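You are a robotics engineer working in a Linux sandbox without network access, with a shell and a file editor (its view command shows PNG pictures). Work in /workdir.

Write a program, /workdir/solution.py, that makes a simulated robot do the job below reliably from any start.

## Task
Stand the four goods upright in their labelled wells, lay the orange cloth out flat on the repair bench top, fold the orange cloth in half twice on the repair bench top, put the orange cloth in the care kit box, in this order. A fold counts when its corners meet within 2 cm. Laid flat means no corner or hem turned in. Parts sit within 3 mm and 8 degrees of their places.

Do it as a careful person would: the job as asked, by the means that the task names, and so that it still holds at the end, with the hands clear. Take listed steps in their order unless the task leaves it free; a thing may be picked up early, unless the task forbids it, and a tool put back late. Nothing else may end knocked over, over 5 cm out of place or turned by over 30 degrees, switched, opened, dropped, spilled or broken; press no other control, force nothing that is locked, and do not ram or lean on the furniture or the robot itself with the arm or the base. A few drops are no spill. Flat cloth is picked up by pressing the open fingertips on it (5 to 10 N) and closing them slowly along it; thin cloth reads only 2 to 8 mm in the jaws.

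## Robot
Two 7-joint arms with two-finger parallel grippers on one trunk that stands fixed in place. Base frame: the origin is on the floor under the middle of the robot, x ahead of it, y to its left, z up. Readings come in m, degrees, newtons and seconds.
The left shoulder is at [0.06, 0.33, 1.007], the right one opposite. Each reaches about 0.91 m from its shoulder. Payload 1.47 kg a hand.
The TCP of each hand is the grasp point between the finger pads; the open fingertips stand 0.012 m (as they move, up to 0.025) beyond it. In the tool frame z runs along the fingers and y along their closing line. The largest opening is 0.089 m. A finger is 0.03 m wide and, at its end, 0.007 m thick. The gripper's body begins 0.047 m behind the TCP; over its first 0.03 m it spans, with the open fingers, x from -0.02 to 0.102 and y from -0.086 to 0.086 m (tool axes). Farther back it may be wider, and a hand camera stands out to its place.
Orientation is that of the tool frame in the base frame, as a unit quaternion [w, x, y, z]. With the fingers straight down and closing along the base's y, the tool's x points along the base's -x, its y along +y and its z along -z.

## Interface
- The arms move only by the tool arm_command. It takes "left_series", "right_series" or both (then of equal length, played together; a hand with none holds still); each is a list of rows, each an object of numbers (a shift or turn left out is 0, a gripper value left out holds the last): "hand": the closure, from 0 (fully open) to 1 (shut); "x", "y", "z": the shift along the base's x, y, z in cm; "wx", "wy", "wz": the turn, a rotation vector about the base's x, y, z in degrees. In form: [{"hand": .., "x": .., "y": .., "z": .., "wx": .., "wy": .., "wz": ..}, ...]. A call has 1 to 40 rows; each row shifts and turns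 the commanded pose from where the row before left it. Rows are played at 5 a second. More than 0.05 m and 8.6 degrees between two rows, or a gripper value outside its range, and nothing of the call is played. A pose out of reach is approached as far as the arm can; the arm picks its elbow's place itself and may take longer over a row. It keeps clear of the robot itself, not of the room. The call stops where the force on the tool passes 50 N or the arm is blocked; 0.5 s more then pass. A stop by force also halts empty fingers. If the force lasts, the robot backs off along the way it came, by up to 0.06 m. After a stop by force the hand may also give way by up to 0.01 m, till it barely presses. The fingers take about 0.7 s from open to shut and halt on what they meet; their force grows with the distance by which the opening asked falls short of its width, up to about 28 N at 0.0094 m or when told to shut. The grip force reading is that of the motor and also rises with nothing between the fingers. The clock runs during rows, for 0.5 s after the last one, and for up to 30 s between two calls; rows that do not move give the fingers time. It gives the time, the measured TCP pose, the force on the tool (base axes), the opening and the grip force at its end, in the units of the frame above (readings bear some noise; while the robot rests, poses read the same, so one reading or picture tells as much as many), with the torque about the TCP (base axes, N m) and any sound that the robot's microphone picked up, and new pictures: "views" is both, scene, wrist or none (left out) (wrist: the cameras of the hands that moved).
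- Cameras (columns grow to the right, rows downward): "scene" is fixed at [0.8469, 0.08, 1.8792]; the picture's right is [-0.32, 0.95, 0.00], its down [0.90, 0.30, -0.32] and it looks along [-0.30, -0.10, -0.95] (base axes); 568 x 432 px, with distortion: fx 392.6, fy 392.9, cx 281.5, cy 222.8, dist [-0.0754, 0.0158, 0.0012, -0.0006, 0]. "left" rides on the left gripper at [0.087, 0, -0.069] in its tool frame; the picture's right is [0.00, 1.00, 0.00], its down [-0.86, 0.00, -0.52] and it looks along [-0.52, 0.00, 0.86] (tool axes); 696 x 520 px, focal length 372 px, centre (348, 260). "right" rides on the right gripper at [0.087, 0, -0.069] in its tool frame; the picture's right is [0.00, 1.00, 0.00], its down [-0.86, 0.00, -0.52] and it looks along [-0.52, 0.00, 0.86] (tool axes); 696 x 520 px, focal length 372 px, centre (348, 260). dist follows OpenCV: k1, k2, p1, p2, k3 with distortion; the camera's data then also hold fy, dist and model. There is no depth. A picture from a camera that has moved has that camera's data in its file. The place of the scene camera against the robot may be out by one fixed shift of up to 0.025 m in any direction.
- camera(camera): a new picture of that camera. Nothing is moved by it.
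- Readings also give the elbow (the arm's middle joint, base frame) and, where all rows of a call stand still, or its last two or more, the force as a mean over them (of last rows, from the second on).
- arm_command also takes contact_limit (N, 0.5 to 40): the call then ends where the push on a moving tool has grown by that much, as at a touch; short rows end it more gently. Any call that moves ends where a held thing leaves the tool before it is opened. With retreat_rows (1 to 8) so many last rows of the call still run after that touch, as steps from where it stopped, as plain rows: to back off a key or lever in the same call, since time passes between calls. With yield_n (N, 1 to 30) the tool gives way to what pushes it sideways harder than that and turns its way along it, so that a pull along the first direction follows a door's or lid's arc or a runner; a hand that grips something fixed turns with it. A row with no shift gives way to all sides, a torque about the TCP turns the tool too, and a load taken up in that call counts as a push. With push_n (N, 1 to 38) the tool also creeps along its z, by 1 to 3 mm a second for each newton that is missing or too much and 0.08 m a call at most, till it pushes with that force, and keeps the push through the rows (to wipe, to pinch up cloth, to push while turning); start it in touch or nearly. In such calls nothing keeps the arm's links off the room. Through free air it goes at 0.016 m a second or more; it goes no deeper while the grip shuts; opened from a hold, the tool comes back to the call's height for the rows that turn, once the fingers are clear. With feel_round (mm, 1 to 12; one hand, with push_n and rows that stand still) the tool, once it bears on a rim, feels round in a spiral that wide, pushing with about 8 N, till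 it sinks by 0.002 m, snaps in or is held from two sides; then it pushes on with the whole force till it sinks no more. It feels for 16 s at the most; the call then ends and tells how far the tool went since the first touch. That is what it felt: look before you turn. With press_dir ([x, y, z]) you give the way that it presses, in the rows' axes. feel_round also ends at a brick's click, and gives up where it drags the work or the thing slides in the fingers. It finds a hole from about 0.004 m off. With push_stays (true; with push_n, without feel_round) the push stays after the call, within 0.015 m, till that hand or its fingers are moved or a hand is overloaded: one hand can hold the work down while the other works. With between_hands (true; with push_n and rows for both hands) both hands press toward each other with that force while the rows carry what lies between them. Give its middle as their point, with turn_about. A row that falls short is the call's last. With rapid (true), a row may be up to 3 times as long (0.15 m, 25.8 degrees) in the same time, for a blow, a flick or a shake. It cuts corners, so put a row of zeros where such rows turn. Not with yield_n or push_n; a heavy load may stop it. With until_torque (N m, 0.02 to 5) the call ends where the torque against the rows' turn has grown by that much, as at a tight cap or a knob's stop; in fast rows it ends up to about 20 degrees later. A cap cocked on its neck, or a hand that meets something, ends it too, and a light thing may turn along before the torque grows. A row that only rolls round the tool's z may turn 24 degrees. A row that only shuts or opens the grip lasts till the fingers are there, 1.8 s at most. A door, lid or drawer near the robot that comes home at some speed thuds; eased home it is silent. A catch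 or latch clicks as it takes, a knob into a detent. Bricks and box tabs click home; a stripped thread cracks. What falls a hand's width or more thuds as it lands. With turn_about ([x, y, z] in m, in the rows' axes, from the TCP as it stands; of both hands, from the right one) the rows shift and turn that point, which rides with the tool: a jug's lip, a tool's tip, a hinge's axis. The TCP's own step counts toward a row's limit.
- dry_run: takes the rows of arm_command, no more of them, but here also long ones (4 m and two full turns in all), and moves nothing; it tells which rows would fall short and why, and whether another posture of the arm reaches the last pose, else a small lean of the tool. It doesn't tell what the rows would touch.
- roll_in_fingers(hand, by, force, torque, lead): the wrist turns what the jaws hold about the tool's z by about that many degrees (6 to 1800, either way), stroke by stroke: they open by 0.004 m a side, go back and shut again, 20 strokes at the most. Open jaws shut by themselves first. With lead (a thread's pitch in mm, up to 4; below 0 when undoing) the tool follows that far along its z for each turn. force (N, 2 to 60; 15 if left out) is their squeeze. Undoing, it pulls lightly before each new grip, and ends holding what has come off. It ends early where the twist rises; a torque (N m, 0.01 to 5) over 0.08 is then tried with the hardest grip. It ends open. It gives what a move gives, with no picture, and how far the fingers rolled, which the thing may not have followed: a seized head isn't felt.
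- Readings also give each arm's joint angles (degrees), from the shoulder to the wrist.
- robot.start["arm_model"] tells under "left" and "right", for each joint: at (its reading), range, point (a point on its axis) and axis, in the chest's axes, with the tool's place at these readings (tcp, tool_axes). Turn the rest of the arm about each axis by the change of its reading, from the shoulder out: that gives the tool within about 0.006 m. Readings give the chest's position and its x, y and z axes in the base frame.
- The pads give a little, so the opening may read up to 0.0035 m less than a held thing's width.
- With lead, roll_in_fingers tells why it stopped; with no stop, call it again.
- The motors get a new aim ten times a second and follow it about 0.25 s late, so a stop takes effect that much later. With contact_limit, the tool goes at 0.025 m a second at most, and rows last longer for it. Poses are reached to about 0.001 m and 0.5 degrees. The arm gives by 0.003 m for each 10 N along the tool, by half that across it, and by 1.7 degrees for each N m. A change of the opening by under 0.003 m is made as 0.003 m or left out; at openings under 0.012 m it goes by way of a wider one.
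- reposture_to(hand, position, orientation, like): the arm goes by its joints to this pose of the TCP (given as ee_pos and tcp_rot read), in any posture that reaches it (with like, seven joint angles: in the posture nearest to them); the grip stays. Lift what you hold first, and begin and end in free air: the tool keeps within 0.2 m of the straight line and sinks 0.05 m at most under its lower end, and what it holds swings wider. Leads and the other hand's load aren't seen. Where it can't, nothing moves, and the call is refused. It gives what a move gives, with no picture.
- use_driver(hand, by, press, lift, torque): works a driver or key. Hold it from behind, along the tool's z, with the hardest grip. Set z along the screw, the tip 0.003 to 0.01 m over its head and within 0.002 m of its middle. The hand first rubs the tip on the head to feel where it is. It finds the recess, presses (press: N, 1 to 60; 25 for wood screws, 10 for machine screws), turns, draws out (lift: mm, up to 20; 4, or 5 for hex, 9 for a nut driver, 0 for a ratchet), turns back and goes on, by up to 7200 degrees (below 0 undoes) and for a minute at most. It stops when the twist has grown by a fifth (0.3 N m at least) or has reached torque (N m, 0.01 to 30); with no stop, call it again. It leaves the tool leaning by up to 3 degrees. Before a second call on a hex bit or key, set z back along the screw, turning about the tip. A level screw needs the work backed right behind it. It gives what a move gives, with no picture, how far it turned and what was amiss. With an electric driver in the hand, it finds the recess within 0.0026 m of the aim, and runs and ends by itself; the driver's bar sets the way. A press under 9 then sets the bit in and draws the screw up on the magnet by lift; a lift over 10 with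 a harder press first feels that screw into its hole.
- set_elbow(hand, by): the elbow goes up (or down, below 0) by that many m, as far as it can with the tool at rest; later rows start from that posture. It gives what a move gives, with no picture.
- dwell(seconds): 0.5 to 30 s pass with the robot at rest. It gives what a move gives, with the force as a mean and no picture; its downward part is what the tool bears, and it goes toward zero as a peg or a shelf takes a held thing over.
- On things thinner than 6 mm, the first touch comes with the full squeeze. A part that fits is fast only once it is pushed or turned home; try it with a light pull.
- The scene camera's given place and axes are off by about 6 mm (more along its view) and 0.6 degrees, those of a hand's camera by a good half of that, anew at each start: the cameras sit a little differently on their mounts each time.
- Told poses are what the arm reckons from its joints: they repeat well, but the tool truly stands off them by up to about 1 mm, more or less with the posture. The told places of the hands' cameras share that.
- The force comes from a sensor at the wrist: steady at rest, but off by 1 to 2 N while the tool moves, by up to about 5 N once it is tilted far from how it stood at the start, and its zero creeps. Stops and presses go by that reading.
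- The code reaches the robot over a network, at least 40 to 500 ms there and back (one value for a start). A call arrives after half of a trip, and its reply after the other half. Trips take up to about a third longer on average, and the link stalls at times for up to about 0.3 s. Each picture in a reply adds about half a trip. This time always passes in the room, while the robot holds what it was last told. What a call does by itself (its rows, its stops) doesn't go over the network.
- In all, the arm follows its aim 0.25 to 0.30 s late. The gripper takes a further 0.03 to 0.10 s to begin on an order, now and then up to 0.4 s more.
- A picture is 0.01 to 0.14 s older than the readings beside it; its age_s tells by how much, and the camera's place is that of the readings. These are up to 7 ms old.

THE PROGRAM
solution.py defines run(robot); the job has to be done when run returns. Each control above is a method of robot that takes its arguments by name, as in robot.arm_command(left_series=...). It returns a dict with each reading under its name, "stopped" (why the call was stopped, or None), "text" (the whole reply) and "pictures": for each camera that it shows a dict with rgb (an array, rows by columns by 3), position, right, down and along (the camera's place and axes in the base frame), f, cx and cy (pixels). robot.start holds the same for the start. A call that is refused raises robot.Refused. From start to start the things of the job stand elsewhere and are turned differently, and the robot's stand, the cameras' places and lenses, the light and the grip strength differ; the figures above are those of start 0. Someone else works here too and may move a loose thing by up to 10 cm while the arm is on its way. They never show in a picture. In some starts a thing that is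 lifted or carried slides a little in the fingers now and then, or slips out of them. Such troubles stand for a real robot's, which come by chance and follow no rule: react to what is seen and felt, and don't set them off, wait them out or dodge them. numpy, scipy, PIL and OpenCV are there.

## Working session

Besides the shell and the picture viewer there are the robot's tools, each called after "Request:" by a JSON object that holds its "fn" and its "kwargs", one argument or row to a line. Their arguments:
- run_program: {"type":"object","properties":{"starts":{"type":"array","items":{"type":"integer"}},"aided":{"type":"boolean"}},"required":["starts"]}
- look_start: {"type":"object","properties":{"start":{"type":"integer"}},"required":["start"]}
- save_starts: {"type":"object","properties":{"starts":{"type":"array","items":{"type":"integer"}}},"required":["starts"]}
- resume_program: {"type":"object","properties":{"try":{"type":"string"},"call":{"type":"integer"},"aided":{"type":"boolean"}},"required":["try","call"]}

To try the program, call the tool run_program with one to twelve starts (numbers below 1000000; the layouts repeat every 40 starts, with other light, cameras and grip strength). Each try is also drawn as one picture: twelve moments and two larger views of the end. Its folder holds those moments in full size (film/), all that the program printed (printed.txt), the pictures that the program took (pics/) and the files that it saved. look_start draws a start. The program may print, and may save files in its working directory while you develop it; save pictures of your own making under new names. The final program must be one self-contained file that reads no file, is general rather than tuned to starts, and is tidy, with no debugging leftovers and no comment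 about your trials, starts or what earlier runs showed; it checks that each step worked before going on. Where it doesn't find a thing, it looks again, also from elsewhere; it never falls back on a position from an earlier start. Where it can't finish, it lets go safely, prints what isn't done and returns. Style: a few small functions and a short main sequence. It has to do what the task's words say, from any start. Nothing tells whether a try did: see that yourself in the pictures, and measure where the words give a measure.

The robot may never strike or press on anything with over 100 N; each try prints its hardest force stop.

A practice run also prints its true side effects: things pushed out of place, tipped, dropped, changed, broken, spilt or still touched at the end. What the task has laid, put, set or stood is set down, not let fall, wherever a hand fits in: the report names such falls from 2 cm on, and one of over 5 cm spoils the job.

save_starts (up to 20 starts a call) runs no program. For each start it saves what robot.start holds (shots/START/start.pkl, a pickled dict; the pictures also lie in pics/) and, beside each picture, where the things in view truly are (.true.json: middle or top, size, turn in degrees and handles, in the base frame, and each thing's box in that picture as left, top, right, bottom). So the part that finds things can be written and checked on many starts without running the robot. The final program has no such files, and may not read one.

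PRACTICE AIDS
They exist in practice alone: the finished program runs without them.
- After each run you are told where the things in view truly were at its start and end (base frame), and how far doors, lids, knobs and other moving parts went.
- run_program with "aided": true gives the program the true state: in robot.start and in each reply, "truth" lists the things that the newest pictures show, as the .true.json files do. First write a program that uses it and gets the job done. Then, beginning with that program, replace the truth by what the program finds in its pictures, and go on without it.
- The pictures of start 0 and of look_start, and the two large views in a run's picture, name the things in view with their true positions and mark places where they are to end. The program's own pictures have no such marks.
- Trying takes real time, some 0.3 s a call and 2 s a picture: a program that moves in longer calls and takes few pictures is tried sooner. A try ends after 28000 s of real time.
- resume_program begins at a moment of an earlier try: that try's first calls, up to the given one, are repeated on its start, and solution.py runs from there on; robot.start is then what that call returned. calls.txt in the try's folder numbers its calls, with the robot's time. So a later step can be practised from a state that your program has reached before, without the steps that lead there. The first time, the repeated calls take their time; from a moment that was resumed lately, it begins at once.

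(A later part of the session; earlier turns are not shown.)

Request:
{"fn": "run_program", "kwargs": {
  "starts": [97,98,99,100,101,102,103,104,105,106,107,108],
  "aided": true
}}

```text
start 97: the program ran to its end; ended at 951 s after 369 calls; force stops 0; side effects: none; picture: runs/042_start97/film.png
truly, at the start (base frame, m): screen spray middle [0.724, -0.357, 0.814], turned 127.0 degrees; green tube of cotton buds middle [0.53, -0.163, 0.801], turned -178.0 degrees; red dust brush middle [0.685, -0.304, 0.815], turned -90.0 degrees; yellow felt squeegee middle [0.684, -0.372, 0.802], turned -90.0 degrees; orange cloth middle [0.651, 0.04, 0.777], its own corners [[0.608, 0.039, 0.761], [0.631, -0.069, 0.761], [0.583, 0.012, 0.772], [0.743, 0.099, 0.761]], 24% lying open; repair bench top top [0.825, 0.26, 0.76], turned -90.0 degrees; care kit box top [0.615, 0.28, 0.764], turned -90.0 degrees; goods stand middle [0.685, -0.286, 0.771], turned -90.0 degrees; care kit box middle [0.65, 0.28, 0.773], turned -90.0 degrees
truly, at the end (base frame, m): screen spray middle [0.758, 0.358, 0.812], turned -171.0 degrees; green tube of cotton buds middle [0.759, 0.314, 0.805], turned -49.0 degrees; red dust brush middle [0.759, 0.276, 0.813], turned -31.0 degrees; yellow felt squeegee middle [0.759, 0.217, 0.8], turned -90.0 degrees; orange cloth middle [0.632, 0.273, 0.767], its own corners [[0.691, 0.355, 0.766], [0.686, 0.352, 0.765], [0.688, 0.351, 0.765], [0.684, 0.355, 0.767]], 27% lying open; repair bench top top [0.825, 0.26, 0.76], turned -90.0 degrees; care kit box top [0.622, 0.279, 0.764], turned -90.0 degrees; care kit box middle [0.657, 0.279, 0.773], turned -90.0 degrees; goods stand middle [0.685, -0.284, 0.771], turned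 -90.0 degrees; phone main board middle [0.84, 0.26, 0.761], turned -78.0 degrees; job card middle [0.795, 0.5, 0.76], turned -90.0 degrees; screen cleaning sponge middle [0.9, 0.39, 0.77]
truly, parts that move: heating plate knob turns from 0 (shut) to 120 (open) degrees: 0 at the start, 0 to 0 on the way, 0 at the end; holder clamp knob turns from 0 (shut) to 5400 (open) degrees: 0 at the start, 0 to 0 on the way, 0 at the end; tweezers leg turns from 0 (shut) to 5 (open) degrees: -0 at the start, -0 to -0 on the way, -0 at the end; holder jaw slides from 0 (shut) to 45 (open) mm: 0 at the start, 0 to 0 on the way, 0 at the end
The goods and the folded cloth are in the box.

start 98: the program ran to its end; ended at 763 s after 293 calls; force stops 0; side effects: none; picture: runs/042_start98/film.png
truly, at the start (base frame, m): screen spray middle [0.532, -0.125, 0.808], turned 36.0 degrees; green tube of cotton buds middle [0.647, -0.161, 0.801], turned 107.0 degrees; red dust brush middle [0.57, -0.333, 0.815], turned -90.0 degrees; yellow felt squeegee middle [0.57, -0.401, 0.802], turned -90.0 degrees; orange cloth middle [0.642, -0.025, 0.779], its own corners [[0.602, -0.04, 0.761], [0.675, -0.128, 0.761], [0.596, -0.068, 0.766], [0.635, 0.105, 0.761]], 25% lying open; repair bench top top [0.825, 0.26, 0.76], turned -90.0 degrees; care kit box top [0.615, 0.28, 0.764], turned -90.0 degrees; goods stand middle [0.57, -0.315, 0.771], turned -90.0 degrees; care kit box middle [0.65, 0.28, 0.773], turned -90.0 degrees
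truly, at the end (base frame, m): screen spray middle [0.751, 0.356, 0.812], turned 75.0 degrees; green tube of cotton buds middle [0.752, 0.311, 0.805], turned -87.0 degrees; red dust brush middle [0.752, 0.273, 0.813], turned -36.0 degrees; yellow felt squeegee middle [0.754, 0.214, 0.8], turned -89.0 degrees; orange cloth middle [0.618, 0.268, 0.767], its own corners [[0.676, 0.347, 0.768], [0.673, 0.35, 0.765], [0.677, 0.344, 0.765], [0.671, 0.348, 0.769]], 26% lying open; repair bench top top [0.825, 0.26, 0.76], turned -90.0 degrees; care kit box top [0.615, 0.275, 0.764], turned -89.0 degrees; goods stand middle [0.57, -0.313, 0.771], turned -90.0 degrees; care kit box middle [0.651, 0.276, 0.773], turned -89.0 degrees; phone main board middle [0.84, 0.26, 0.761], turned -78.0 degrees; job card middle [0.795, 0.5, 0.76], turned -90.0 degrees; screen cleaning sponge middle [0.9, 0.39, 0.77]
truly, parts that move: holder clamp knob turns from 0 (shut) to 5400 (open) degrees: 0 at the start, 0 to 0 on the way, 0 at the end; holder jaw slides from 0 (shut) to 45 (open) mm: 0 at the start, 0 to 0 on the way, 0 at the end; heating plate knob turns from 0 (shut) to 120 (open) degrees: 0 at the start, 0 to 0 on the way, 0 at the end
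The goods and the folded cloth are in the box.

start 99: the program ran to its end; ended at 1223 s after 482 calls; force stops 0; side effects: none; picture: runs/042_start99/film.png
truly, at the start (base frame, m): screen spray middle [0.636, -0.412, 0.808], turned -132.0 degrees; green tube of cotton buds middle [0.548, -0.336, 0.801], turned -101.0 degrees; red dust brush middle [0.697, -0.217, 0.815], turned -94.0 degrees; yellow felt squeegee middle [0.692, -0.285, 0.802], turned -94.0 degrees; orange cloth middle [0.571, -0.022, 0.783], its own corners [[0.539, -0.044, 0.773], [0.6, -0.094, 0.761], [0.531, -0.048, 0.767], [0.579, 0.095, 0.761]], 20% lying open; repair bench top top [0.825, 0.26, 0.76], turned -90.0 degrees; care kit box top [0.615, 0.28, 0.764], turned -90.0 degrees; bagged phone case middle [0.587, -0.823, 0.903], turned 160.0 degrees; bagged phone case middle [0.625, -0.823, 0.903], turned 160.0 degrees; bagged phone case middle [0.663, -0.823, 0.903], turned 160.0 degrees; care kit box middle [0.65, 0.28, 0.773], turned -90.0 degrees; bagged phone case middle [0.701, -0.823, 0.903], turned 160.0 degrees
truly, at the end (base frame, m): screen spray middle [0.752, 0.357, 0.812], turned -71.0 degrees; green tube of cotton buds middle [0.752, 0.313, 0.805], turned -10.0 degrees; red dust brush middle [0.752, 0.275, 0.813], turned -44.0 degrees; yellow felt squeegee middle [0.755, 0.217, 0.8], turned -90.0 degrees; orange cloth middle [0.622, 0.273, 0.767], its own corners [[0.683, 0.35, 0.769], [0.678, 0.349, 0.77], [0.671, 0.353, 0.772], [0.683, 0.348, 0.765]], 26% lying open; repair bench top top [0.825, 0.26, 0.76], turned -90.0 degrees; care kit box top [0.616, 0.279, 0.764], turned -90.0 degrees; care kit box middle [0.651, 0.279,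 0.773], turned -90.0 degrees; goods stand middle [0.695, -0.198, 0.771], turned -95.0 degrees; phone main board middle [0.84, 0.26, 0.761], turned -78.0 degrees; job card middle [0.795, 0.5, 0.76], turned -90.0 degrees; screen cleaning sponge middle [0.9, 0.39, 0.77]
truly, parts that move: heating plate knob turns from 0 (shut) to 120 (open) degrees: 0 at the start, 0 to 0 on the way, 0 at the end; holder clamp knob turns from 0 (shut) to 5400 (open) degrees: 0 at the start, 0 to 0 on the way, 0 at the end; tweezers leg turns from 0 (shut) to 5 (open) degrees: -0 at the start, -0 to -0 on the way, -0 at the end; holder jaw slides from 0 (shut) to 45 (open) mm: 0 at the start, 0 to 0 on the way, 0 at the end
The goods and the folded cloth are in the box.

start 100: the program ran to its end; ended at 1352 s after 472 calls; force stops 0; side effects: none; picture: runs/042_start100/film.png
truly, at the start (base frame, m): screen spray middle [0.736, -0.403, 0.774], turned -108.0 degrees; green tube of cotton buds middle [0.516, -0.411, 0.801], turned 39.0 degrees; red dust brush middle [0.648, -0.37, 0.815], turned -104.0 degrees; yellow felt squeegee middle [0.631, -0.436, 0.802], turned -104.0 degrees; orange cloth middle [0.664, -0.144, 0.779], its own corners [[0.612, -0.174, 0.761], [0.699, -0.201, 0.761], [0.638, -0.209, 0.794], [0.639, -0.017, 0.761]], 20% lying open; repair bench top top [0.825, 0.16, 0.76], turned -90.0 degrees; care kit box top [0.615, 0.18, 0.764], turned -90.0 degrees; care kit box middle [0.65, 0.18, 0.773], turned -90.0 degrees; bagged phone case middle [0.587, -0.923, 0.903], turned 160.0 degrees
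truly, at the end (base frame, m): screen spray middle [0.752, 0.258, 0.812], turned -147.0 degrees; green tube of cotton buds middle [0.752, 0.214, 0.805], turned 91.0 degrees; red dust brush middle [0.751, 0.177, 0.813], turned -42.0 degrees; yellow felt squeegee middle [0.754, 0.12, 0.8], turned -90.0 degrees; orange cloth middle [0.605, -0.18, 0.761], its own corners [[0.456, -0.035, 0.755], [0.463, -0.329, 0.761], [0.756, -0.324, 0.761], [0.749, -0.038, 0.764]], 98% lying open; repair bench top top [0.825, 0.16, 0.76], turned -90.0 degrees; care kit box top [0.615, 0.18, 0.764], turned -90.0 degrees; goods stand middle [0.642, -0.43, 0.771], turned 0.0 degrees; care kit box middle [0.65, 0.181, 0.773], turned -90.0 degrees; phone main board middle [0.84, 0.16, 0.761], turned -78.0 degrees
truly, parts that move: heating plate knob turns from 0 (shut) to 120 (open) degrees: 0 at the start, 0 to 0 on the way, 0 at the end; holder clamp knob turns from 0 (shut) to 5400 (open) degrees: 0 at the start, 0 to 0 on the way, 0 at the end; tweezers leg turns from 0 (shut) to 5 (open) degrees: -0 at the start, -0 to -0 on the way, -0 at the end; holder jaw slides from 0 (shut) to 45 (open) mm: 0 at the start, 0 to 0 on the way, 0 at the end

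start 101: the program ran to its end; ended at 778 s after 311 calls; force stops 0; side effects: none; picture: runs/042_start101/film.png
truly, at the start (base frame, m): screen spray middle [0.694, -0.173, 0.808], turned 121.0 degrees; green tube of cotton buds middle [0.627, -0.272, 0.801], turned 125.0 degrees; red dust brush middle [0.54, -0.274, 0.815], turned -89.0 degrees; yellow felt squeegee middle [0.542, -0.342, 0.802], turned -89.0 degrees; orange cloth middle [0.557, -0.008, 0.782], its own corners [[0.505, -0.013, 0.761], [0.536, -0.128, 0.761], [0.502, -0.057, 0.78], [0.603, 0.09, 0.761]], 22% lying open; repair bench top top [0.825, 0.26, 0.76], turned -90.0 degrees; care kit box top [0.615, 0.28, 0.764], turned -90.0 degrees; bagged phone case middle [0.587, -0.823, 0.903], turned 160.0 degrees; bagged phone case middle [0.625, -0.823, 0.903], turned 160.0 degrees; bagged phone case middle [0.663, -0.823, 0.903], turned 160.0 degrees
truly, at the end (base frame, m): screen spray middle [0.75, 0.361, 0.812], turned 162.0 degrees; green tube of cotton buds middle [0.752, 0.317, 0.805], turned -155.0 degrees; red dust brush middle [0.753, 0.278, 0.813], turned 149.0 degrees; yellow felt squeegee middle [0.752, 0.221, 0.8], turned -89.0 degrees; orange cloth middle [0.62, 0.277, 0.767], its own corners [[0.678, 0.357, 0.767], [0.676, 0.358, 0.765], [0.683, 0.352, 0.765], [0.674, 0.359, 0.768]], 26% lying open; repair bench top top [0.825, 0.26, 0.76], turned -90.0 degrees; care kit box top [0.615, 0.282, 0.764], turned -90.0 degrees; care kit box middle [0.651, 0.282, 0.773], turned -90.0 degrees; goods stand middle [0.54, -0.253, 0.771], turned -89.0 degrees; phone main board middle [0.84, 0.26, 0.761], turned -78.0 degrees; job card middle [0.795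, 0.5, 0.76], turned -90.0 degrees; screen cleaning sponge middle [0.9, 0.39, 0.77]
truly, parts that move: holder clamp knob turns from 0 (shut) to 5400 (open) degrees: 0 at the start, 0 to 0 on the way, 0 at the end; tweezers leg turns from 0 (shut) to 5 (open) degrees: -0 at the start, -0 to -0 on the way, -0 at the end; holder jaw slides from 0 (shut) to 45 (open) mm: 0 at the start, 0 to 0 on the way, 0 at the end; heating plate knob turns from 0 (shut) to 120 (open) degrees: 0 at the start, 0 to 0 on the way, 0 at the end
The goods and the folded cloth are in the box.

start 102: the program ran to its end; ended at 895 s after 323 calls; force stops 0; side effects: none; picture: runs/042_start102/film.png
truly, at the start (base frame, m): screen spray middle [0.607, -0.258, 0.814], turned -115.0 degrees; green tube of cotton buds middle [0.669, -0.398, 0.801], turned -117.0 degrees; red dust brush middle [0.566, -0.3, 0.815], turned -88.0 degrees; yellow felt squeegee middle [0.568, -0.368, 0.802], turned -88.0 degrees; orange cloth middle [0.69, 0.017, 0.78], its own corners [[0.637, 0.01, 0.761], [0.686, -0.077, 0.761], [0.628, -0.026, 0.77], [0.72, 0.133, 0.761]], 21% lying open; repair bench top top [0.825, 0.26, 0.76], turned -90.0 degrees; care kit box top [0.615, 0.28, 0.764], turned -90.0 degrees; bagged phone case middle [0.587, -0.823, 0.903], turned 160.0 degrees; bagged phone case middle [0.625, -0.823, 0.903], turned 160.0 degrees; bagged phone case middle [0.663, -0.823, 0.903], turned 160.0 degrees; bagged phone case middle [0.701, -0.823, 0.903], turned 160.0 degrees
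truly, at the end (base frame, m): screen spray middle [0.751, 0.356, 0.812], turned -57.0 degrees; green tube of cotton buds middle [0.75, 0.314, 0.805], turned 16.0 degrees; red dust brush middle [0.751, 0.275, 0.813], turned -28.0 degrees; yellow felt squeegee middle [0.75, 0.216, 0.8], turned -89.0 degrees; orange cloth middle [0.616, 0.265, 0.768], its own corners [[0.67, 0.337, 0.766], [0.672, 0.33, 0.764], [0.671, 0.355, 0.767], [0.683, 0.35, 0.765]], 28% lying open; repair bench top top [0.825, 0.26, 0.76], turned -90.0 degrees; care kit box top [0.614, 0.279, 0.764], turned -90.0 degrees; care kit box middle [0.65, 0.279, 0.773], turned -90.0 degrees; goods stand middle [0.563, -0.282, 0.771], turned -88.0 degrees; phone main board middle [0.84, 0.26, 0.761], turned -78.0 degrees; job card middle [0.795, 0.5, 0.76], turned -90.0 degrees; screen cleaning sponge middle [0.9, 0.39, 0.77]
truly, parts that move: heating plate knob turns from 0 (shut) to 120 (open) degrees: 0 at the start, 0 to 0 on the way, 0 at the end; holder clamp knob turns from 0 (shut) to 5400 (open) degrees: 0 at the start, 0 to 0 on the way, 0 at the end; tweezers leg turns from 0 (shut) to 5 (open) degrees: -0 at the start, -0 to -0 on the way, -0 at the end; holder jaw slides from 0 (shut) to 45 (open) mm: 0 at the start, 0 to 0 on the way, 0 at the end
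The goods and the folded cloth are in the box.

start 103: the program ran to its end; ended at 704 s after 293 calls; force stops 0; side effects: none; picture: runs/042_start103/film.png
truly, at the start (base frame, m): screen spray middle [0.536, -0.229, 0.808], turned -2.0 degrees; green tube of cotton buds middle [0.621, -0.219, 0.801], turned -50.0 degrees; red dust brush middle [0.57, -0.433, 0.815], turned -90.0 degrees; yellow felt squeegee middle [0.57, -0.501, 0.802], turned -90.0 degrees; orange cloth middle [0.593, -0.065, 0.779], its own corners [[0.555, -0.079, 0.761], [0.602, -0.161, 0.761], [0.523, -0.131, 0.761], [0.606, 0.069, 0.76]], 30% lying open; repair bench top top [0.825, 0.16, 0.76], turned -90.0 degrees; care kit box top [0.615, 0.18, 0.764], turned -90.0 degrees; goods stand middle [0.57, -0.415, 0.771], turned -90.0 degrees
truly, at the end (base frame, m): screen spray middle [0.751, 0.26, 0.812], turned 46.0 degrees; green tube of cotton buds middle [0.752, 0.215, 0.805], turned 70.0 degrees; red dust brush middle [0.752, 0.177, 0.813], turned -31.0 degrees; yellow felt squeegee middle [0.752, 0.119, 0.8], turned -90.0 degrees; orange cloth middle [0.617, 0.174, 0.768], its own corners [[0.678, 0.257, 0.767], [0.667, 0.256, 0.766], [0.671, 0.246, 0.765], [0.671, 0.257, 0.768]], 26% lying open; repair bench top top [0.825, 0.16, 0.76], turned -90.0 degrees; care kit box top [0.616, 0.18, 0.764], turned -90.0 degrees; goods stand middle [0.57, -0.412, 0.771], turned -90.0 degrees; care kit box middle [0.651, 0.18, 0.773], turned -90.0 degrees; phone main board middle [0.84, 0.16, 0.761], turned -78.0 degrees; job card middle [0.795, 0.4, 0.76], turned -90.0 degrees; screen cleaning sponge middle [0.9, 0.29, 0.77]
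truly, parts that move: heating plate knob turns from 0 (shut) to 120 (open) degrees: 0 at the start, 0 to 0 on the way, 0 at the end; tweezers leg turns from 0 (shut) to 5 (open) degrees: -0 at the start, -0 to -0 on the way, -0 at the end; holder clamp knob turns from 0 (shut) to 5400 (open) degrees: 0 at the start, 0 to 0 on the way, 0 at the end
The goods and the folded cloth are in the box.

start 104: the program ran to its end; ended at 994 s after 389 calls; force stops 0; side effects: none; picture: runs/042_start104/film.png
truly, at the start (base frame, m): screen spray middle [0.501, -0.44, 0.808], turned 171.0 degrees; green tube of cotton buds middle [0.708, -0.299, 0.801], turned -116.0 degrees; red dust brush middle [0.583, -0.383, 0.815], turned -91.0 degrees; yellow felt squeegee middle [0.582, -0.451, 0.802], turned -91.0 degrees; orange cloth middle [0.596, -0.066, 0.782], its own corners [[0.554, -0.089, 0.761], [0.62, -0.149, 0.761], [0.562, -0.089, 0.782], [0.613, 0.066, 0.761]], 20% lying open; repair bench top top [0.825, 0.21, 0.76], turned -90.0 degrees; care kit box top [0.615, 0.23, 0.764], turned -90.0 degrees; bagged phone case middle [0.587, -0.873, 0.903], turned 160.0 degrees; care kit box middle [0.65, 0.23, 0.773], turned -90.0 degrees; bagged phone case middle [0.625, -0.873, 0.903], turned 160.0 degrees; bagged phone case middle [0.663, -0.873, 0.903], turned 160.0 degrees
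truly, at the end (base frame, m): screen spray middle [0.756, 0.306, 0.812], turned -124.0 degrees; green tube of cotton buds middle [0.757, 0.262, 0.805], turned -4.0 degrees; red dust brush middle [0.758, 0.223, 0.813], turned -57.0 degrees; yellow felt squeegee middle [0.758, 0.164, 0.8], turned -89.0 degrees; orange cloth middle [0.631, 0.217, 0.767], its own corners [[0.687, 0.3, 0.765], [0.686, 0.296, 0.765], [0.682, 0.299, 0.767], [0.678, 0.285, 0.767]], 26% lying open; repair bench top top [0.825, 0.21, 0.76], turned -90.0 degrees; care kit box top [0.62, 0.226, 0.764], turned -89.0 degrees; goods stand middle [0.585, -0.362, 0.771], turned -91.0 degrees; care kit box middle [0.656, 0.226, 0.773], turned -89.0 degrees; phone main board middle [0.84, 0.21, 0.761], turned -78.0 degrees; job card middle [0.795, 0.45, 0.76], turned -90.0 degrees; screen cleaning sponge middle [0.9, 0.34, 0.77]
truly, parts that move: holder clamp knob turns from 0 (shut) to 5400 (open) degrees: 0 at the start, 0 to 0 on the way, 0 at the end; tweezers leg turns from 0 (shut) to 5 (open) degrees: -0 at the start, -0 to -0 on the way, -0 at the end; holder jaw slides from 0 (shut) to 45 (open) mm: 0 at the start, 0 to 0 on the way, 0 at the end; heating plate knob turns from 0 (shut) to 120 (open) degrees: 0 at the start, 0 to 0 on the way, 0 at the end
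The goods and the folded cloth are in the box.

start 105: the program ran to its end; ended at 1102 s after 460 calls; force stops 0; side effects: none; picture: runs/042_start105/film.png
truly, at the start (base frame, m): screen spray middle [0.537, -0.449, 0.808], turned -73.0 degrees; green tube of cotton buds middle [0.701, -0.24, 0.801], turned -51.0 degrees; red dust brush middle [0.541, -0.264, 0.815], turned -95.0 degrees; yellow felt squeegee middle [0.535, -0.332, 0.802], turned -95.0 degrees; orange cloth middle [0.598, 0.029, 0.781], its own corners [[0.545, 0.034, 0.776], [0.592, -0.053, 0.761], [0.529, 0.004, 0.785], [0.692, 0.115, 0.763]], 20% lying open; repair bench top top [0.825, 0.26, 0.76], turned -90.0 degrees; care kit box top [0.615, 0.28, 0.764], turned -90.0 degrees; goods stand middle [0.543, -0.246, 0.771], turned -95.0 degrees
truly, at the end (base frame, m): screen spray middle [0.751, 0.358, 0.812], turned -24.0 degrees; green tube of cotton buds middle [0.752, 0.314, 0.805], turned 11.0 degrees; red dust brush middle [0.751, 0.277, 0.813], turned -49.0 degrees; yellow felt squeegee middle [0.75, 0.218, 0.8], turned -90.0 degrees; orange cloth middle [0.618, 0.273, 0.767], its own corners [[0.68, 0.353, 0.767], [0.67, 0.353, 0.767], [0.679, 0.349, 0.765], [0.677, 0.354, 0.765]], 26% lying open; repair bench top top [0.825, 0.26, 0.76], turned -90.0 degrees; care kit box top [0.615, 0.28, 0.764], turned -90.0 degrees; care kit box middle [0.65, 0.28, 0.773], turned -90.0 degrees; goods stand middle [0.54, -0.244, 0.771], turned -95.0 degrees; phone main board middle [0.84, 0.26, 0.761], turned -78.0 degrees; job card middle [0.795, 0.5, 0.76], turned -90.0 degrees; screen cleaning sponge middle [0.9, 0.39, 0.77]
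truly, parts that move: heating plate knob turns from 0 (shut) to 120 (open) degrees: 0 at the start, 0 to 0 on the way, 0 at the end; holder clamp knob turns from 0 (shut) to 5400 (open) degrees: 0 at the start, 0 to 0 on the way, 0 at the end; tweezers leg turns from 0 (shut) to 5 (open) degrees: -0 at the start, -0 to -0 on the way, -0 at the end
The goods and the folded cloth are in the box.

start 106: the program ran to its end; ended at 692 s after 288 calls; force stops 0; side effects: none; picture: runs/042_start106/film.png
truly, at the start (base frame, m): screen spray middle [0.51, -0.131, 0.808], turned -55.0 degrees; green tube of cotton buds middle [0.65, -0.142, 0.801], turned -30.0 degrees; red dust brush middle [0.599, -0.341, 0.815], turned -85.0 degrees; yellow felt squeegee middle [0.606, -0.409, 0.802], turned -85.0 degrees; orange cloth middle [0.641, 0.029, 0.779], its own corners [[0.589, 0.015, 0.761], [0.647, -0.093, 0.761], [0.589, -0.024, 0.773], [0.608, 0.126, 0.761]], 24% lying open; repair bench top top [0.825, 0.26, 0.76], turned -90.0 degrees; care kit box top [0.615, 0.28, 0.764], turned -90.0 degrees; goods stand middle [0.598, -0.323, 0.771], turned -85.0 degrees; care kit box middle [0.65, 0.28, 0.773], turned -90.0 degrees
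truly, at the end (base frame, m): screen spray middle [0.752, 0.357, 0.812], turned -5.0 degrees; green tube of cotton buds middle [0.752, 0.312, 0.805], turned 85.0 degrees; red dust brush middle [0.752, 0.275, 0.813], turned -38.0 degrees; yellow felt squeegee middle [0.751, 0.217, 0.8], turned -90.0 degrees; orange cloth middle [0.62, 0.271, 0.768], its own corners [[0.683, 0.354, 0.765], [0.67, 0.353, 0.765], [0.677, 0.345, 0.765], [0.672, 0.356, 0.766]], 27% lying open; repair bench top top [0.825, 0.26, 0.76], turned -90.0 degrees; care kit box top [0.615, 0.28, 0.764], turned -90.0 degrees; goods stand middle [0.597, -0.322, 0.771], turned -85.0 degrees; care kit box middle [0.651, 0.28, 0.773], turned -90.0 degrees; phone main board middle [0.84, 0.26, 0.761], turned -78.0 degrees; job card middle [0.795, 0.5, 0.76], turned -90.0 degrees; screen cleaning sponge middle [0.9, 0.39, 0.77]
truly, parts that move: heating plate knob turns from 0 (shut) to 120 (open) degrees: 0 at the start, 0 to 0 on the way, 0 at the end; holder jaw slides from 0 (shut) to 45 (open) mm: 0 at the start, 0 to 0 on the way, 0 at the end; holder clamp knob turns from 0 (shut) to 5400 (open) degrees: 0 at the start, 0 to 0 on the way, 0 at the end
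The goods and the folded cloth are in the box.

start 107: the program ran to its end; ended at 830 s after 331 calls; force stops 0; side effects: none; picture: runs/042_start107/film.png
truly, at the start (base frame, m): screen spray middle [0.723, -0.297, 0.808], turned 1.0 degrees; green tube of cotton buds middle [0.76, -0.417, 0.801], turned 76.0 degrees; red dust brush middle [0.564, -0.344, 0.815], turned -92.0 degrees; yellow felt squeegee middle [0.561, -0.412, 0.802], turned -92.0 degrees; orange cloth middle [0.586, 0.008, 0.787], its own corners [[0.541, -0.011, 0.761], [0.627, -0.05, 0.761], [0.585, -0.044, 0.838], [0.583, 0.127, 0.761]], 20% lying open; repair bench top top [0.825, 0.26, 0.76], turned -90.0 degrees; care kit box top [0.615, 0.28, 0.764], turned -90.0 degrees; bagged phone case middle [0.587, -0.823, 0.903], turned 160.0 degrees; care kit box middle [0.65, 0.28, 0.773], turned -90.0 degrees; bagged phone case middle [0.625, -0.823, 0.903], turned 160.0 degrees; bagged phone case middle [0.663, -0.823, 0.903], turned 160.0 degrees; bagged phone case middle [0.701, -0.823, 0.903], turned 160.0 degrees
truly, at the end (base frame, m): screen spray middle [0.751, 0.359, 0.812], turned 42.0 degrees; green tube of cotton buds middle [0.751, 0.315, 0.805], turned -141.0 degrees; red dust brush middle [0.751, 0.277, 0.813], turned -45.0 degrees; yellow felt squeegee middle [0.752, 0.218, 0.8], turned -89.0 degrees; orange cloth middle [0.625, 0.277, 0.767], its own corners [[0.689, 0.349, 0.765], [0.685, 0.355, 0.766], [0.686, 0.356, 0.769], [0.676, 0.36, 0.771]], 27% lying open; repair bench top top [0.825, 0.26, 0.76], turned -90.0 degrees; care kit box top [0.615, 0.28, 0.764], turned -90.0 degrees; goods stand middle [0.568, -0.322, 0.771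], turned -93.0 degrees; care kit box middle [0.651, 0.28, 0.773], turned -90.0 degrees; phone main board middle [0.84, 0.26, 0.761], turned -78.0 degrees; job card middle [0.795, 0.5, 0.76], turned -90.0 degrees; screen cleaning sponge middle [0.9, 0.39, 0.77]
truly, parts that move: holder jaw slides from 0 (shut) to 45 (open) mm: 0 at the start, 0 to 0 on the way, 0 at the end; holder clamp knob turns from 0 (shut) to 5400 (open) degrees: 0 at the start, 0 to 0 on the way, 0 at the end; heating plate knob turns from 0 (shut) to 120 (open) degrees: 0 at the start, 0 to 0 on the way, 0 at the end
The goods and the folded cloth are in the box.

start 108: the program ran to its end; ended at 779 s after 308 calls; force stops 0; side effects: none; picture: runs/042_start108/film.png
truly, at the start (base frame, m): screen spray middle [0.552, -0.033, 0.808], turned 142.0 degrees; green tube of cotton buds middle [0.747, -0.215, 0.771], turned 62.0 degrees; red dust brush middle [0.668, -0.137, 0.815], turned -100.0 degrees; yellow felt squeegee middle [0.656, -0.204, 0.802], turned -100.0 degrees; orange cloth middle [0.633, 0.102, 0.783], its own corners [[0.59, 0.085, 0.761], [0.68, 0.042, 0.761], [0.623, 0.052, 0.831], [0.63, 0.22, 0.761]], 21% lying open; repair bench top top [0.825, 0.36, 0.76], turned -90.0 degrees; care kit box top [0.615, 0.38, 0.764], turned -90.0 degrees; bagged phone case middle [0.587, -0.723, 0.903], turned 160.0 degrees; bagged phone case middle [0.625, -0.723, 0.903], turned 160.0 degrees; bagged phone case middle [0.663, -0.723, 0.903], turned 160.0 degrees; bagged phone case middle [0.701, -0.723, 0.903], turned 160.0 degrees; bagged phone case middle [0.755, -0.723, 0.901], turned 160.0 degrees; bagged phone case middle [0.809, -0.723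, 0.901], turned 160.0 degrees; bagged phone case middle [0.861, -0.723, 0.903], turned 160.0 degrees
truly, at the end (base frame, m): screen spray middle [0.752, 0.455, 0.812], turned -159.0 degrees; green tube of cotton buds middle [0.75, 0.409, 0.805], turned 18.0 degrees; red dust brush middle [0.751, 0.373, 0.813], turned -39.0 degrees; yellow felt squeegee middle [0.749, 0.315, 0.8], turned -91.0 degrees; orange cloth middle [0.624, 0.372, 0.767], its own corners [[0.684, 0.443, 0.768], [0.681, 0.452, 0.77], [0.687, 0.449, 0.771], [0.679, 0.451, 0.772]], 26% lying open; repair bench top top [0.825, 0.36, 0.76], turned -90.0 degrees; care kit box top [0.614, 0.378, 0.764], turned -91.0 degrees; care kit box middle [0.649, 0.378, 0.773], turned -91.0 degrees; goods stand middle [0.673, -0.116, 0.771], turned -100.0 degrees; phone main board middle [0.84, 0.36, 0.761], turned -78.0 degrees; job card middle [0.795, 0.6, 0.76], turned -90.0 degrees; screen cleaning sponge middle [0.9, 0.49, 0.77]
truly, parts that move: heating plate knob turns from 0 (shut) to 120 (open) degrees: 0 at the start, 0 to 0 on the way, 0 at the end; tweezers leg turns from 0 (shut) to 5 (open) degrees: -0 at the start, -0 to -0 on the way, -0 at the end; holder clamp knob turns from 0 (shut) to 5400 (open) degrees: 0 at the start, 0 to 0 on the way, 0 at the end; holder jaw slides from 0 (shut) to 45 (open) mm: 0 at the start, 0 to 0 on the way, 0 at the end
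The goods and the folded cloth are in the box.
```

```bash
cd /workdir; python3 dev/sm.py 042 | sed 's/c[0-9]*=//g'; python3 dev/e13.py 1 042 | cut -c1-130; python3 dev/e13.py 2 042 | cut -c1-130
```

```text
97 spread FLIP FLIP .96 quarter FLIP 1.03 fold 8mm1 (short 0.4) 8mm1 fold 9mm2 pack 7mm2
98 spread FLIP FLIP 1.03 fold 5mm1 fold 8mm2 pack 8mm2
99 spread spread FLIP FLIP 1.02 fold <c237 missed> <c260 fold_and_pack_cloth the edge of the cloth cannot be gripped> .97 FLIP <c271 missed> <c273 the fingers missed the edge of the cloth> FLIP <c284 missed> <c286 the fingers missed the edge of the cloth> FLIP <c297 missed> <c299 the fingers missed the edge of the cloth> DRAG spread FLIP FLIP 1.01 fold 9mm1 fold 10mm2 pack 14mm2
100 spread FLIP FLIP 1.01 FLIP 1.03 fold 31mm1 fold 41mm2 DRAG DRAG DRAG spread FLIP FLIP 1.03 fold < if r.get('time_s',0)>P.get('limit',1e9): raise KeyError('tim> < KeyError: 'time cap'>
101 <c72 stand_goods stopped in row 11 (left hand): the held thing le> spread FLIP FLIP 1.01 fold 8mm1 fold 6mm2 pack 11mm2
102 spread spread FLIP FLIP 1.03 fold 8mm1 fold 24mm2 pack 25mm2
103 spread FLIP FLIP 1.04 fold 9mm1 fold 14mm2 pack 13mm2
104 spread FLIP FLIP 1.04 FLIP 1.04 FLIP 1.04 FLIP 1.04 FLIP 1.04 fold 17mm1 fold 14mm2 pack 17mm2
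105 spread FLIP FLIP 1.04 FLIP 1.03 fold 8mm1 fold 16mm2 DRAG spread spread FLIP FLIP 1.03 fold 5mm1 fold 9mm2 pack 10mm2
106 spread FLIP FLIP 1.03 fold 9mm1 fold 16mm2 pack 13mm2
107 spread spread FLIP FLIP 1.03 fold 5mm1 fold 14mm2 pack 18mm2
108 spread spread FLIP FLIP 1.03 fold 11mm1 fold 10mm2 pack 10mm2
100 284 L len 292 hang 21 z -11 | landed top-tip -2,10,21 bot-tip 45 | top-tip 29 botmove 18 ERR -15,-10,1 z 2 1
100 284 R len 276 hang 17 z -1 | landed top-tip 2,-14,13 bot-tip 28 | top-tip 13 botmove 0 ERR -20,-18,-16 z 4 20
101 231 L len 295 hang 22 z -7 | landed top-tip 0,11,16 bot-tip 28 | top-tip 26 botmove -2 ERR -1,-3,1 z 2 1
101 231 R len 293 hang 22 z -8 | landed top-tip 3,-12,24 bot-tip 31 | top-tip 43 botmove 11 ERR 2,8,1 z 2 1
102 243 L len 294 hang 23 z -7 | landed top-tip 0,8,21 bot-tip 27 | top-tip 25 botmove 4 ERR -2,-1,3 z 5 2
102 243 R len 291 hang 22 z -9 | landed top-tip 2,-12,24 bot-tip 21 | top-tip 27 botmove -1 ERR 6,-2,6 z 7 1
103 215 L len 294 hang 24 z -1 | landed top-tip -2,13,17 bot-tip 25 | top-tip 30 botmove 6 ERR 3,0,1 z 7 6
103 215 R len 289 hang 21 z -10 | landed top-tip 4,-8,22 bot-tip 23 | top-tip 37 botmove 5 ERR 9,3,0 z 4 4
104 311 L len 280 hang 12 z -10 | landed top-tip -1,4,9 bot-tip 20 | top-tip 19 botmove -5 ERR -1,-17,5 z 8 3
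104 311 R len 293 hang 22 z -9 | landed top-tip 3,-11,22 bot-tip 25 | top-tip 26 botmove 3 ERR 1,-3,1 z 3 2
105 230 L len 293 hang 24 z -8 | landed top-tip 1,3,22 bot-tip 28 | top-tip 29 botmove 1 ERR 0,5,0 z 1 1
105 230 R len 294 hang 22 z -9 | landed top-tip 2,-9,20 bot-tip 20 | top-tip 24 botmove -2 ERR 4,5,5 z 6 1
105 380 L len 291 hang 25 z -9 | landed top-tip 1,4,22 bot-tip 26 | top-tip 28 botmove 2 ERR 0,5,-1 z 5 6
105 380 R len 286 hang 16 z -12 | landed top-tip 2,-10,19 bot-tip 23 | top-tip 24 botmove -2 ERR 1,4,4 z 5 1
106 208 L len 291 hang 24 z -14 | landed top-tip 0,7,23 bot-tip 31 | top-tip 28 botmove 3 ERR -3,1,0 z 1 1
106 208 R len 285 hang 18 z -20 | landed top-tip 3,-4,26 bot-tip 23 | top-tip 28 botmove 0 ERR 5,8,1 z 2 1
107 243 L len 295 hang 23 z -4 | landed top-tip -1,8,20 bot-tip 27 | top-tip 24 botmove 2 ERR -3,1,0 z 1 1
107 243 R len 290 hang 20 z -9 | landed top-tip 2,-8,21 bot-tip 21 | top-tip 25 botmove -3 ERR 4,4,0 z 8 8
108 232 L len 290 hang 25 z -13 | landed top-tip 3,3,27 bot-tip 31 | top-tip 30 botmove 4 ERR -3,2,3 z 6 3
108 232 R len 291 hang 19 z -8 | landed top-tip 1,-6,19 bot-tip 18 | top-tip 27 botmove -6 ERR 10,5,-1 z 5 6
97 289 L len 282 hang 19 z -2 | landed top-tip 0,13,15 bot-tip 15 | top-tip 24 botmove -2 ERR 8,3,2 z 11 9
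97 289 R len 292 hang 21 z -9 | landed top-tip 2,-9,21 bot-tip 31 | top-tip 31 botmove 9 ERR 0,5,0 z 1 1
98 213 L len 290 hang 24 z -2 | landed top-tip 0,11,16 bot-tip 26 | top-tip 24 botmove 1 ERR -3,1,0 z 8 8
98 213 R len 294 hang 23 z -10 | landed top-tip 4,-8,24 bot-tip 28 | top-tip 31 botmove 3 ERR 3,5,0 z 2 2
99 394 L len 286 hang 18 z -7 | landed top-tip 0,2,9 bot-tip 32 | top-tip 23 botmove 2 ERR -8,-4,2 z 3 1
99 394 R len 290 hang 17 z -9 | landed top-tip 1,-16,19 bot-tip 24 | top-tip 25 botmove -4 ERR 1,-1,8 z 9 1
100 313 L len 279 hang 23 z -4 | landed top-tip 0,18,17 bot-tip 20 | top-tip 26 botmove 9 ERR -4,8,3 z 14 11
100 313 R len 289 hang 14 z 1 | landed top-tip 0,2,13 bot-tip 38 | top-tip 27 botmove -1 ERR -12,20,3 z 6 3
101 260 L len 288 hang 25 z -4 | landed top-tip 1,14,18 bot-tip 23 | top-tip 25 botmove 0 ERR 2,-1,2 z 4 2
101 260 R len 295 hang 24 z -3 | landed top-tip 1,14,16 bot-tip 29 | top-tip 26 botmove -2 ERR -3,-1,3 z 4 1
102 272 L len 289 hang 23 z -9 | landed top-tip 1,14,21 bot-tip 23 | top-tip 30 botmove -4 ERR 6,14,2 z 3 1
102 272 R len 290 hang 25 z -3 | landed top-tip 2,12,22 bot-tip 23 | top-tip 40 botmove -4 ERR 17,17,1 z 1 0
103 244 L len 292 hang 26 z 3 | landed top-tip 0,14,21 bot-tip 28 | top-tip 42 botmove 0 ERR 14,-4,1 z 3 2
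103 244 R len 294 hang 25 z 2 | landed top-tip 0,12,18 bot-tip 30 | top-tip 38 botmove -1 ERR 8,2,2 z 4 2
104 340 L len 296 hang 28 z -5 | landed top-tip 0,4,21 bot-tip 24 | top-tip 23 botmove -3 ERR 0,-9,11 z 12 1
104 340 R len 279 hang 14 z 6 | landed top-tip 0,2,6 bot-tip 21 | top-tip 19 botmove -2 ERR -2,-13,1 z 2 1
105 259 L len 279 hang 18 z -4 | landed top-tip 2,15,17 bot-tip 33 | top-tip 27 botmove 2 ERR -6,13,2 z 3 1
105 259 R len 289 hang 23 z -7 | landed top-tip 4,18,24 bot-tip 35 | top-tip 40 botmove -1 ERR 5,13,0 z 1 1
105 409 L len 286 hang 23 z -4 | landed top-tip 1,13,16 bot-tip 32 | top-tip 29 botmove 10 ERR -5,0,1 z 3 2
105 409 R len 294 hang 26 z -7 | landed top-tip 3,9,22 bot-tip 35 | top-tip 38 botmove 6 ERR 3,-3,3 z 4 1
106 237 L len 288 hang 26 z -6 | landed top-tip 1,15,20 bot-tip 24 | top-tip 31 botmove 3 ERR 8,1,2 z 4 2
106 237 R len 299 hang 29 z -7 | landed top-tip 2,11,24 bot-tip 29 | top-tip 39 botmove 0 ERR 11,-1,0 z 1 1
107 272 L len 286 hang 21 z -4 | landed top-tip 0,19,12 bot-tip 29 | top-tip 22 botmove 5 ERR -7,7,4 z 10 6
107 272 R len 293 hang 23 z -5 | landed top-tip 1,14,17 bot-tip 32 | top-tip 30 botmove 3 ERR -2,4,4 z 9 5
108 263 L len 284 hang 20 z -2 | landed top-tip 2,15,16 bot-tip 28 | top-tip 29 botmove -3 ERR 1,-8,3 z 8 5
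108 263 R len 292 hang 23 z 1 | landed top-tip 3,12,20 bot-tip 30 | top-tip 35 botmove -5 ERR 4,-2,2 z 6 4
97 318 L len 288 hang 27 z 3 | landed top-tip 3,12,24 bot-tip 30 | top-tip 39 botmove 6 ERR 9,0,0 z 2 2
97 318 R len 291 hang 24 z 2 | landed top-tip 2,13,17 bot-tip 32 | top-tip 31 botmove 1 ERR 0,0,3 z 4 1
98 242 L len 291 hang 24 z 4 | landed top-tip 0,13,15 bot-tip 24 | top-tip 25 botmove -2 ERR 1,-5,4 z 6 2
98 242 R len 296 hang 25 z 4 | landed top-tip 1,12,16 bot-tip 28 | top-tip 28 botmove -2 ERR 0,-5,3 z 5 2
99 423 L len 289 hang 20 z -6 | landed top-tip 0,17,9 bot-tip 26 | top-tip 19 botmove 1 ERR -7,3,3 z 7 4
99 423 R len 287 hang 18 z 0 | landed top-tip 1,9,10 bot-tip 25 | top-tip 23 botmove 1 ERR -3,-1,4 z 5 1
```

```bash
cd /workdir; for s in 102 105; do echo == $s; awk '/MOVE fold/{n++} n==2' runs/042_start$s/log.txt | grep -vE "\] (q|edge|scooped|untwist) " | head -16 | cut -c1-190; done; ls runs/042_start102/o_*png runs/042_start105/o_*png runs/042_start100/o_*png runs/042_start99/o_*png | sed 's/.*start//' | tr '\n' ' '
```

```text
== 102
[c248 t699 r1394] MOVE fold
[c254 t718 r1432] cloth true 806,47,6 805,40,1 518,57,2 518,54,5 open 0.5000 top 0.7780
[c260 t730 r1459] cloth true 750,58,7 749,52,1 457,54,-4 456,51,1 open 0.4900 top 0.7780
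[c260 t730 r1459] there [[0.4583, 0.0536], [0.4649, -0.097], [0.7547, -0.0849], [0.7483, 0.0597]]
[c266 t742 r1487] cloth true 741,51,7 740,45,1 452,53,-9 450,49,-3 open 0.5100 top 0.7780
[c266 t742 r1487] there [[0.4512, 0.0512], [0.4551, -0.0998], [0.7449, -0.0922], [0.7412, 0.053]]
[c270 t757 r1519] flat 735,42,7 734,36,1 457,47,25 456,44,27 | tips 469,32,8 467,-80,7 o 0.0020 0.0041
[c272 t763 r1571] landed 736,42,5 736,36,1 714,48,40 715,46,41 | tips 713,34,19 720,-79,18 o 0.0020 0.0032
[c277 t777 r1601] cloth true 737,43,1 736,36,0 743,57,3 753,53,1 open 0.2800 top 0.7770
[c277 t777 r1601] shape 2 1.1263 [9.0, 11.0] [-15.0, -9.0, 8.0] [1.0, 2.0, 13.0, 9.0]
[c277 t777 r1601] short 0.0087
[c277 t777 r1601] shape 2 1.1263 [9.0, 11.0] [-15.0, -9.0, 8.0] [1.0, 2.0, 13.0, 9.0]
[c277 t777 r1601] MOVE pack
[c280 t783 r1609] box [0.6509, 0.2784, 0.0] [1.0, 1.0, 1.0, 1.0, 1.0, 0.8, 1.0]
[c287 t804 r1659] cloth true 519,103,1 525,101,0 504,110,3 510,119,1 open 0.2700 top 0.7770
[c295 t823 r1694] cloth true 466,93,1 473,92,0 452,101,3 458,109,-1 open 0.2900 top 0.7770
== 105
[c235 t571 r1225] MOVE fold
[c241 t587 r1267] cloth true 808,41,1 803,46,7 519,54,1 525,54,1 open 0.5100 top 0.7730
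[c247 t597 r1291] cloth true 749,55,1 744,60,6 455,53,-3 461,54,-2 open 0.5100 top 0.7720
[c247 t597 r1291] there [[0.456, 0.0532], [0.4649, -0.0956], [0.7549, -0.0875], [0.746, 0.063]]
[c253 t607 r1313] cloth true 741,45,1 736,49,6 452,50,-7 457,51,-4 open 0.4900 top 0.7730
[c253 t607 r1313] there [[0.4478, 0.0502], [0.4537, -0.0981], [0.7437, -0.1], [0.7378, 0.0519]]
[c257 t620 r1339] flat 740,41,1 734,44,6 458,48,28 462,46,21 | tips 471,31,8 470,-79,8 o 0.0020 0.0024
[c259 t626 r1369] landed 740,40,1 738,42,4 709,51,42 707,48,35 | tips 705,33,18 718,-77,19 o 0.0020 0.0024
[c264 t638 r1392] cloth true 740,41,1 738,42,1 745,54,1 732,55,3 open 0.2800 top 0.7870
[c264 t638 r1392] shape 2 1.0998 [6.0, 11.0] [-11.0, 12.0, 6.0] [2.0, 2.0, 18.0, 3.0]
[c270 t650 r1422] cloth true 657,48,1 654,47,1 651,61,1 641,53,3 open 0.2800 top 0.7860
[c272 t651 r1424] cloth true 657,48,1 654,47,1 651,61,1 641,53,3 open 0.2800 top 0.7860
[c272 t651 r1424] blunt 0 [1.0429, 0.535] [0.4976, 0.3301, 1.1407, 0.6683]
[c278 t661 r1448] cloth true 655,48,1 653,47,1 650,62,1 639,53,3 open 0.2700 top 0.7860
[c280 t663 r1451] cloth true 655,48,1 653,47,1 650,62,1 639,53,3 open 0.2700 top 0.7860
[c280 t663 r1451] blunt 0 [1.1407, 0.6683] [0.5151, 0.3509, 1.0708, 0.6032]
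100/o_163_cloth.png 100/o_181_cloth.png 100/o_187_cloth.png 100/o_206_cloth.png 100/o_212_cloth.png 100/o_235_cloth.png 100/o_250_cloth.png 100/o_257_cloth.png 100/o_264_cloth.png 100/o_271_cloth.png 100/o_278_cloth.png 100/o_289_cloth.png 100/o_295_cloth.png 100/o_301_cloth.png 100/o_307_cloth.png 100/o_318_cloth.png 100/o_324_cloth.png 100/o_326_cloth.png 100/o_332_cloth.png 100/o_334_cloth.png 100/o_344_cloth.png 100/o_350_cloth.png 100/o_352_cloth.png 100/o_358_cloth.png 100/o_360_cloth.png 100/o_372_cloth.png 100/o_378_cloth.png 100/o_380_cloth.png 100/o_386_cloth.png 100/o_388_cloth.png 100/o_398_cloth.png 100/o_404_cloth.png 100/o_428_cloth.png 100/o_434_cloth.png 100/o_449_cloth.png 100/o_464_cloth.png 100/o_471_cloth.png 102/o_150_cloth.png 102/o_156_cloth.png 102/o_174_cloth.png 102/o_180_cloth.png 102/o_193_cloth.png 102/o_208_cloth.png 102/o_223_cloth.png 102/o_230_cloth.png 102/o_237_cloth.png 102/o_248_cloth.png 102/o_254_cloth.png 102/o_260_cloth.png 102/o_266_cloth.png 102/o_277_cloth.png 102/o_287_cloth.png 102/o_295_cloth.png 102/o_310_cloth.png 105/o_129_cloth.png 105/o_135_cloth.png 105/o_154_cloth.png 105/o_160_cloth.png 105/o_179_cloth.png 105/o_195_cloth.png 105/o_210_cloth.png 105/o_217_cloth.png 105/o_224_cloth.png 105/o_235_cloth.png 105/o_241_cloth.png 105/o_247_cloth.png 105/o_253_cloth.png 105/o_264_cloth.png 105/o_270_cloth.png 105/o_272_cloth.png 105/o_278_cloth.png 105/o_280_cloth.png 105/o_290_cloth.png 105/o_296_cloth.png 105/o_312_cloth.png 105/o_330_cloth.png 105/o_345_cloth.png 105/o_360_cloth.png 105/o_367_cloth.png 105/o_374_cloth.png 105/o_385_cloth.png 105/o_391_cloth.png 105/o_397_cloth.png 105/o_403_cloth.png 105/o_414_cloth.png 105/o_424_cloth.png 105/o_432_cloth.png 105/o_447_cloth.png 99/o_148_cloth.png 99/o_162_cloth.png 99/o_179_cloth.png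 99/o_185_cloth.png 99/o_204_cloth.png 99/o_219_cloth.png 99/o_226_cloth.png 99/o_233_cloth.png 99/o_246_cloth.png 99/o_253_cloth.png 99/o_260_cloth.png 99/o_263_cloth.png 99/o_276_cloth.png 99/o_289_cloth.png 99/o_302_cloth.png 99/o_314_cloth.png 99/o_320_cloth.png 99/o_335_cloth.png 99/o_341_cloth.png 99/o_359_cloth.png 99/o_374_cloth.png 99/o_381_cloth.png 99/o_388_cloth.png 99/o_399_cloth.png 99/o_405_cloth.png 99/o_411_cloth.png 99/o_417_cloth.png 99/o_428_cloth.png 99/o_438_cloth.png 99/o_446_cloth.png 99/o_454_cloth.png 99/o_469_cloth.png 
```

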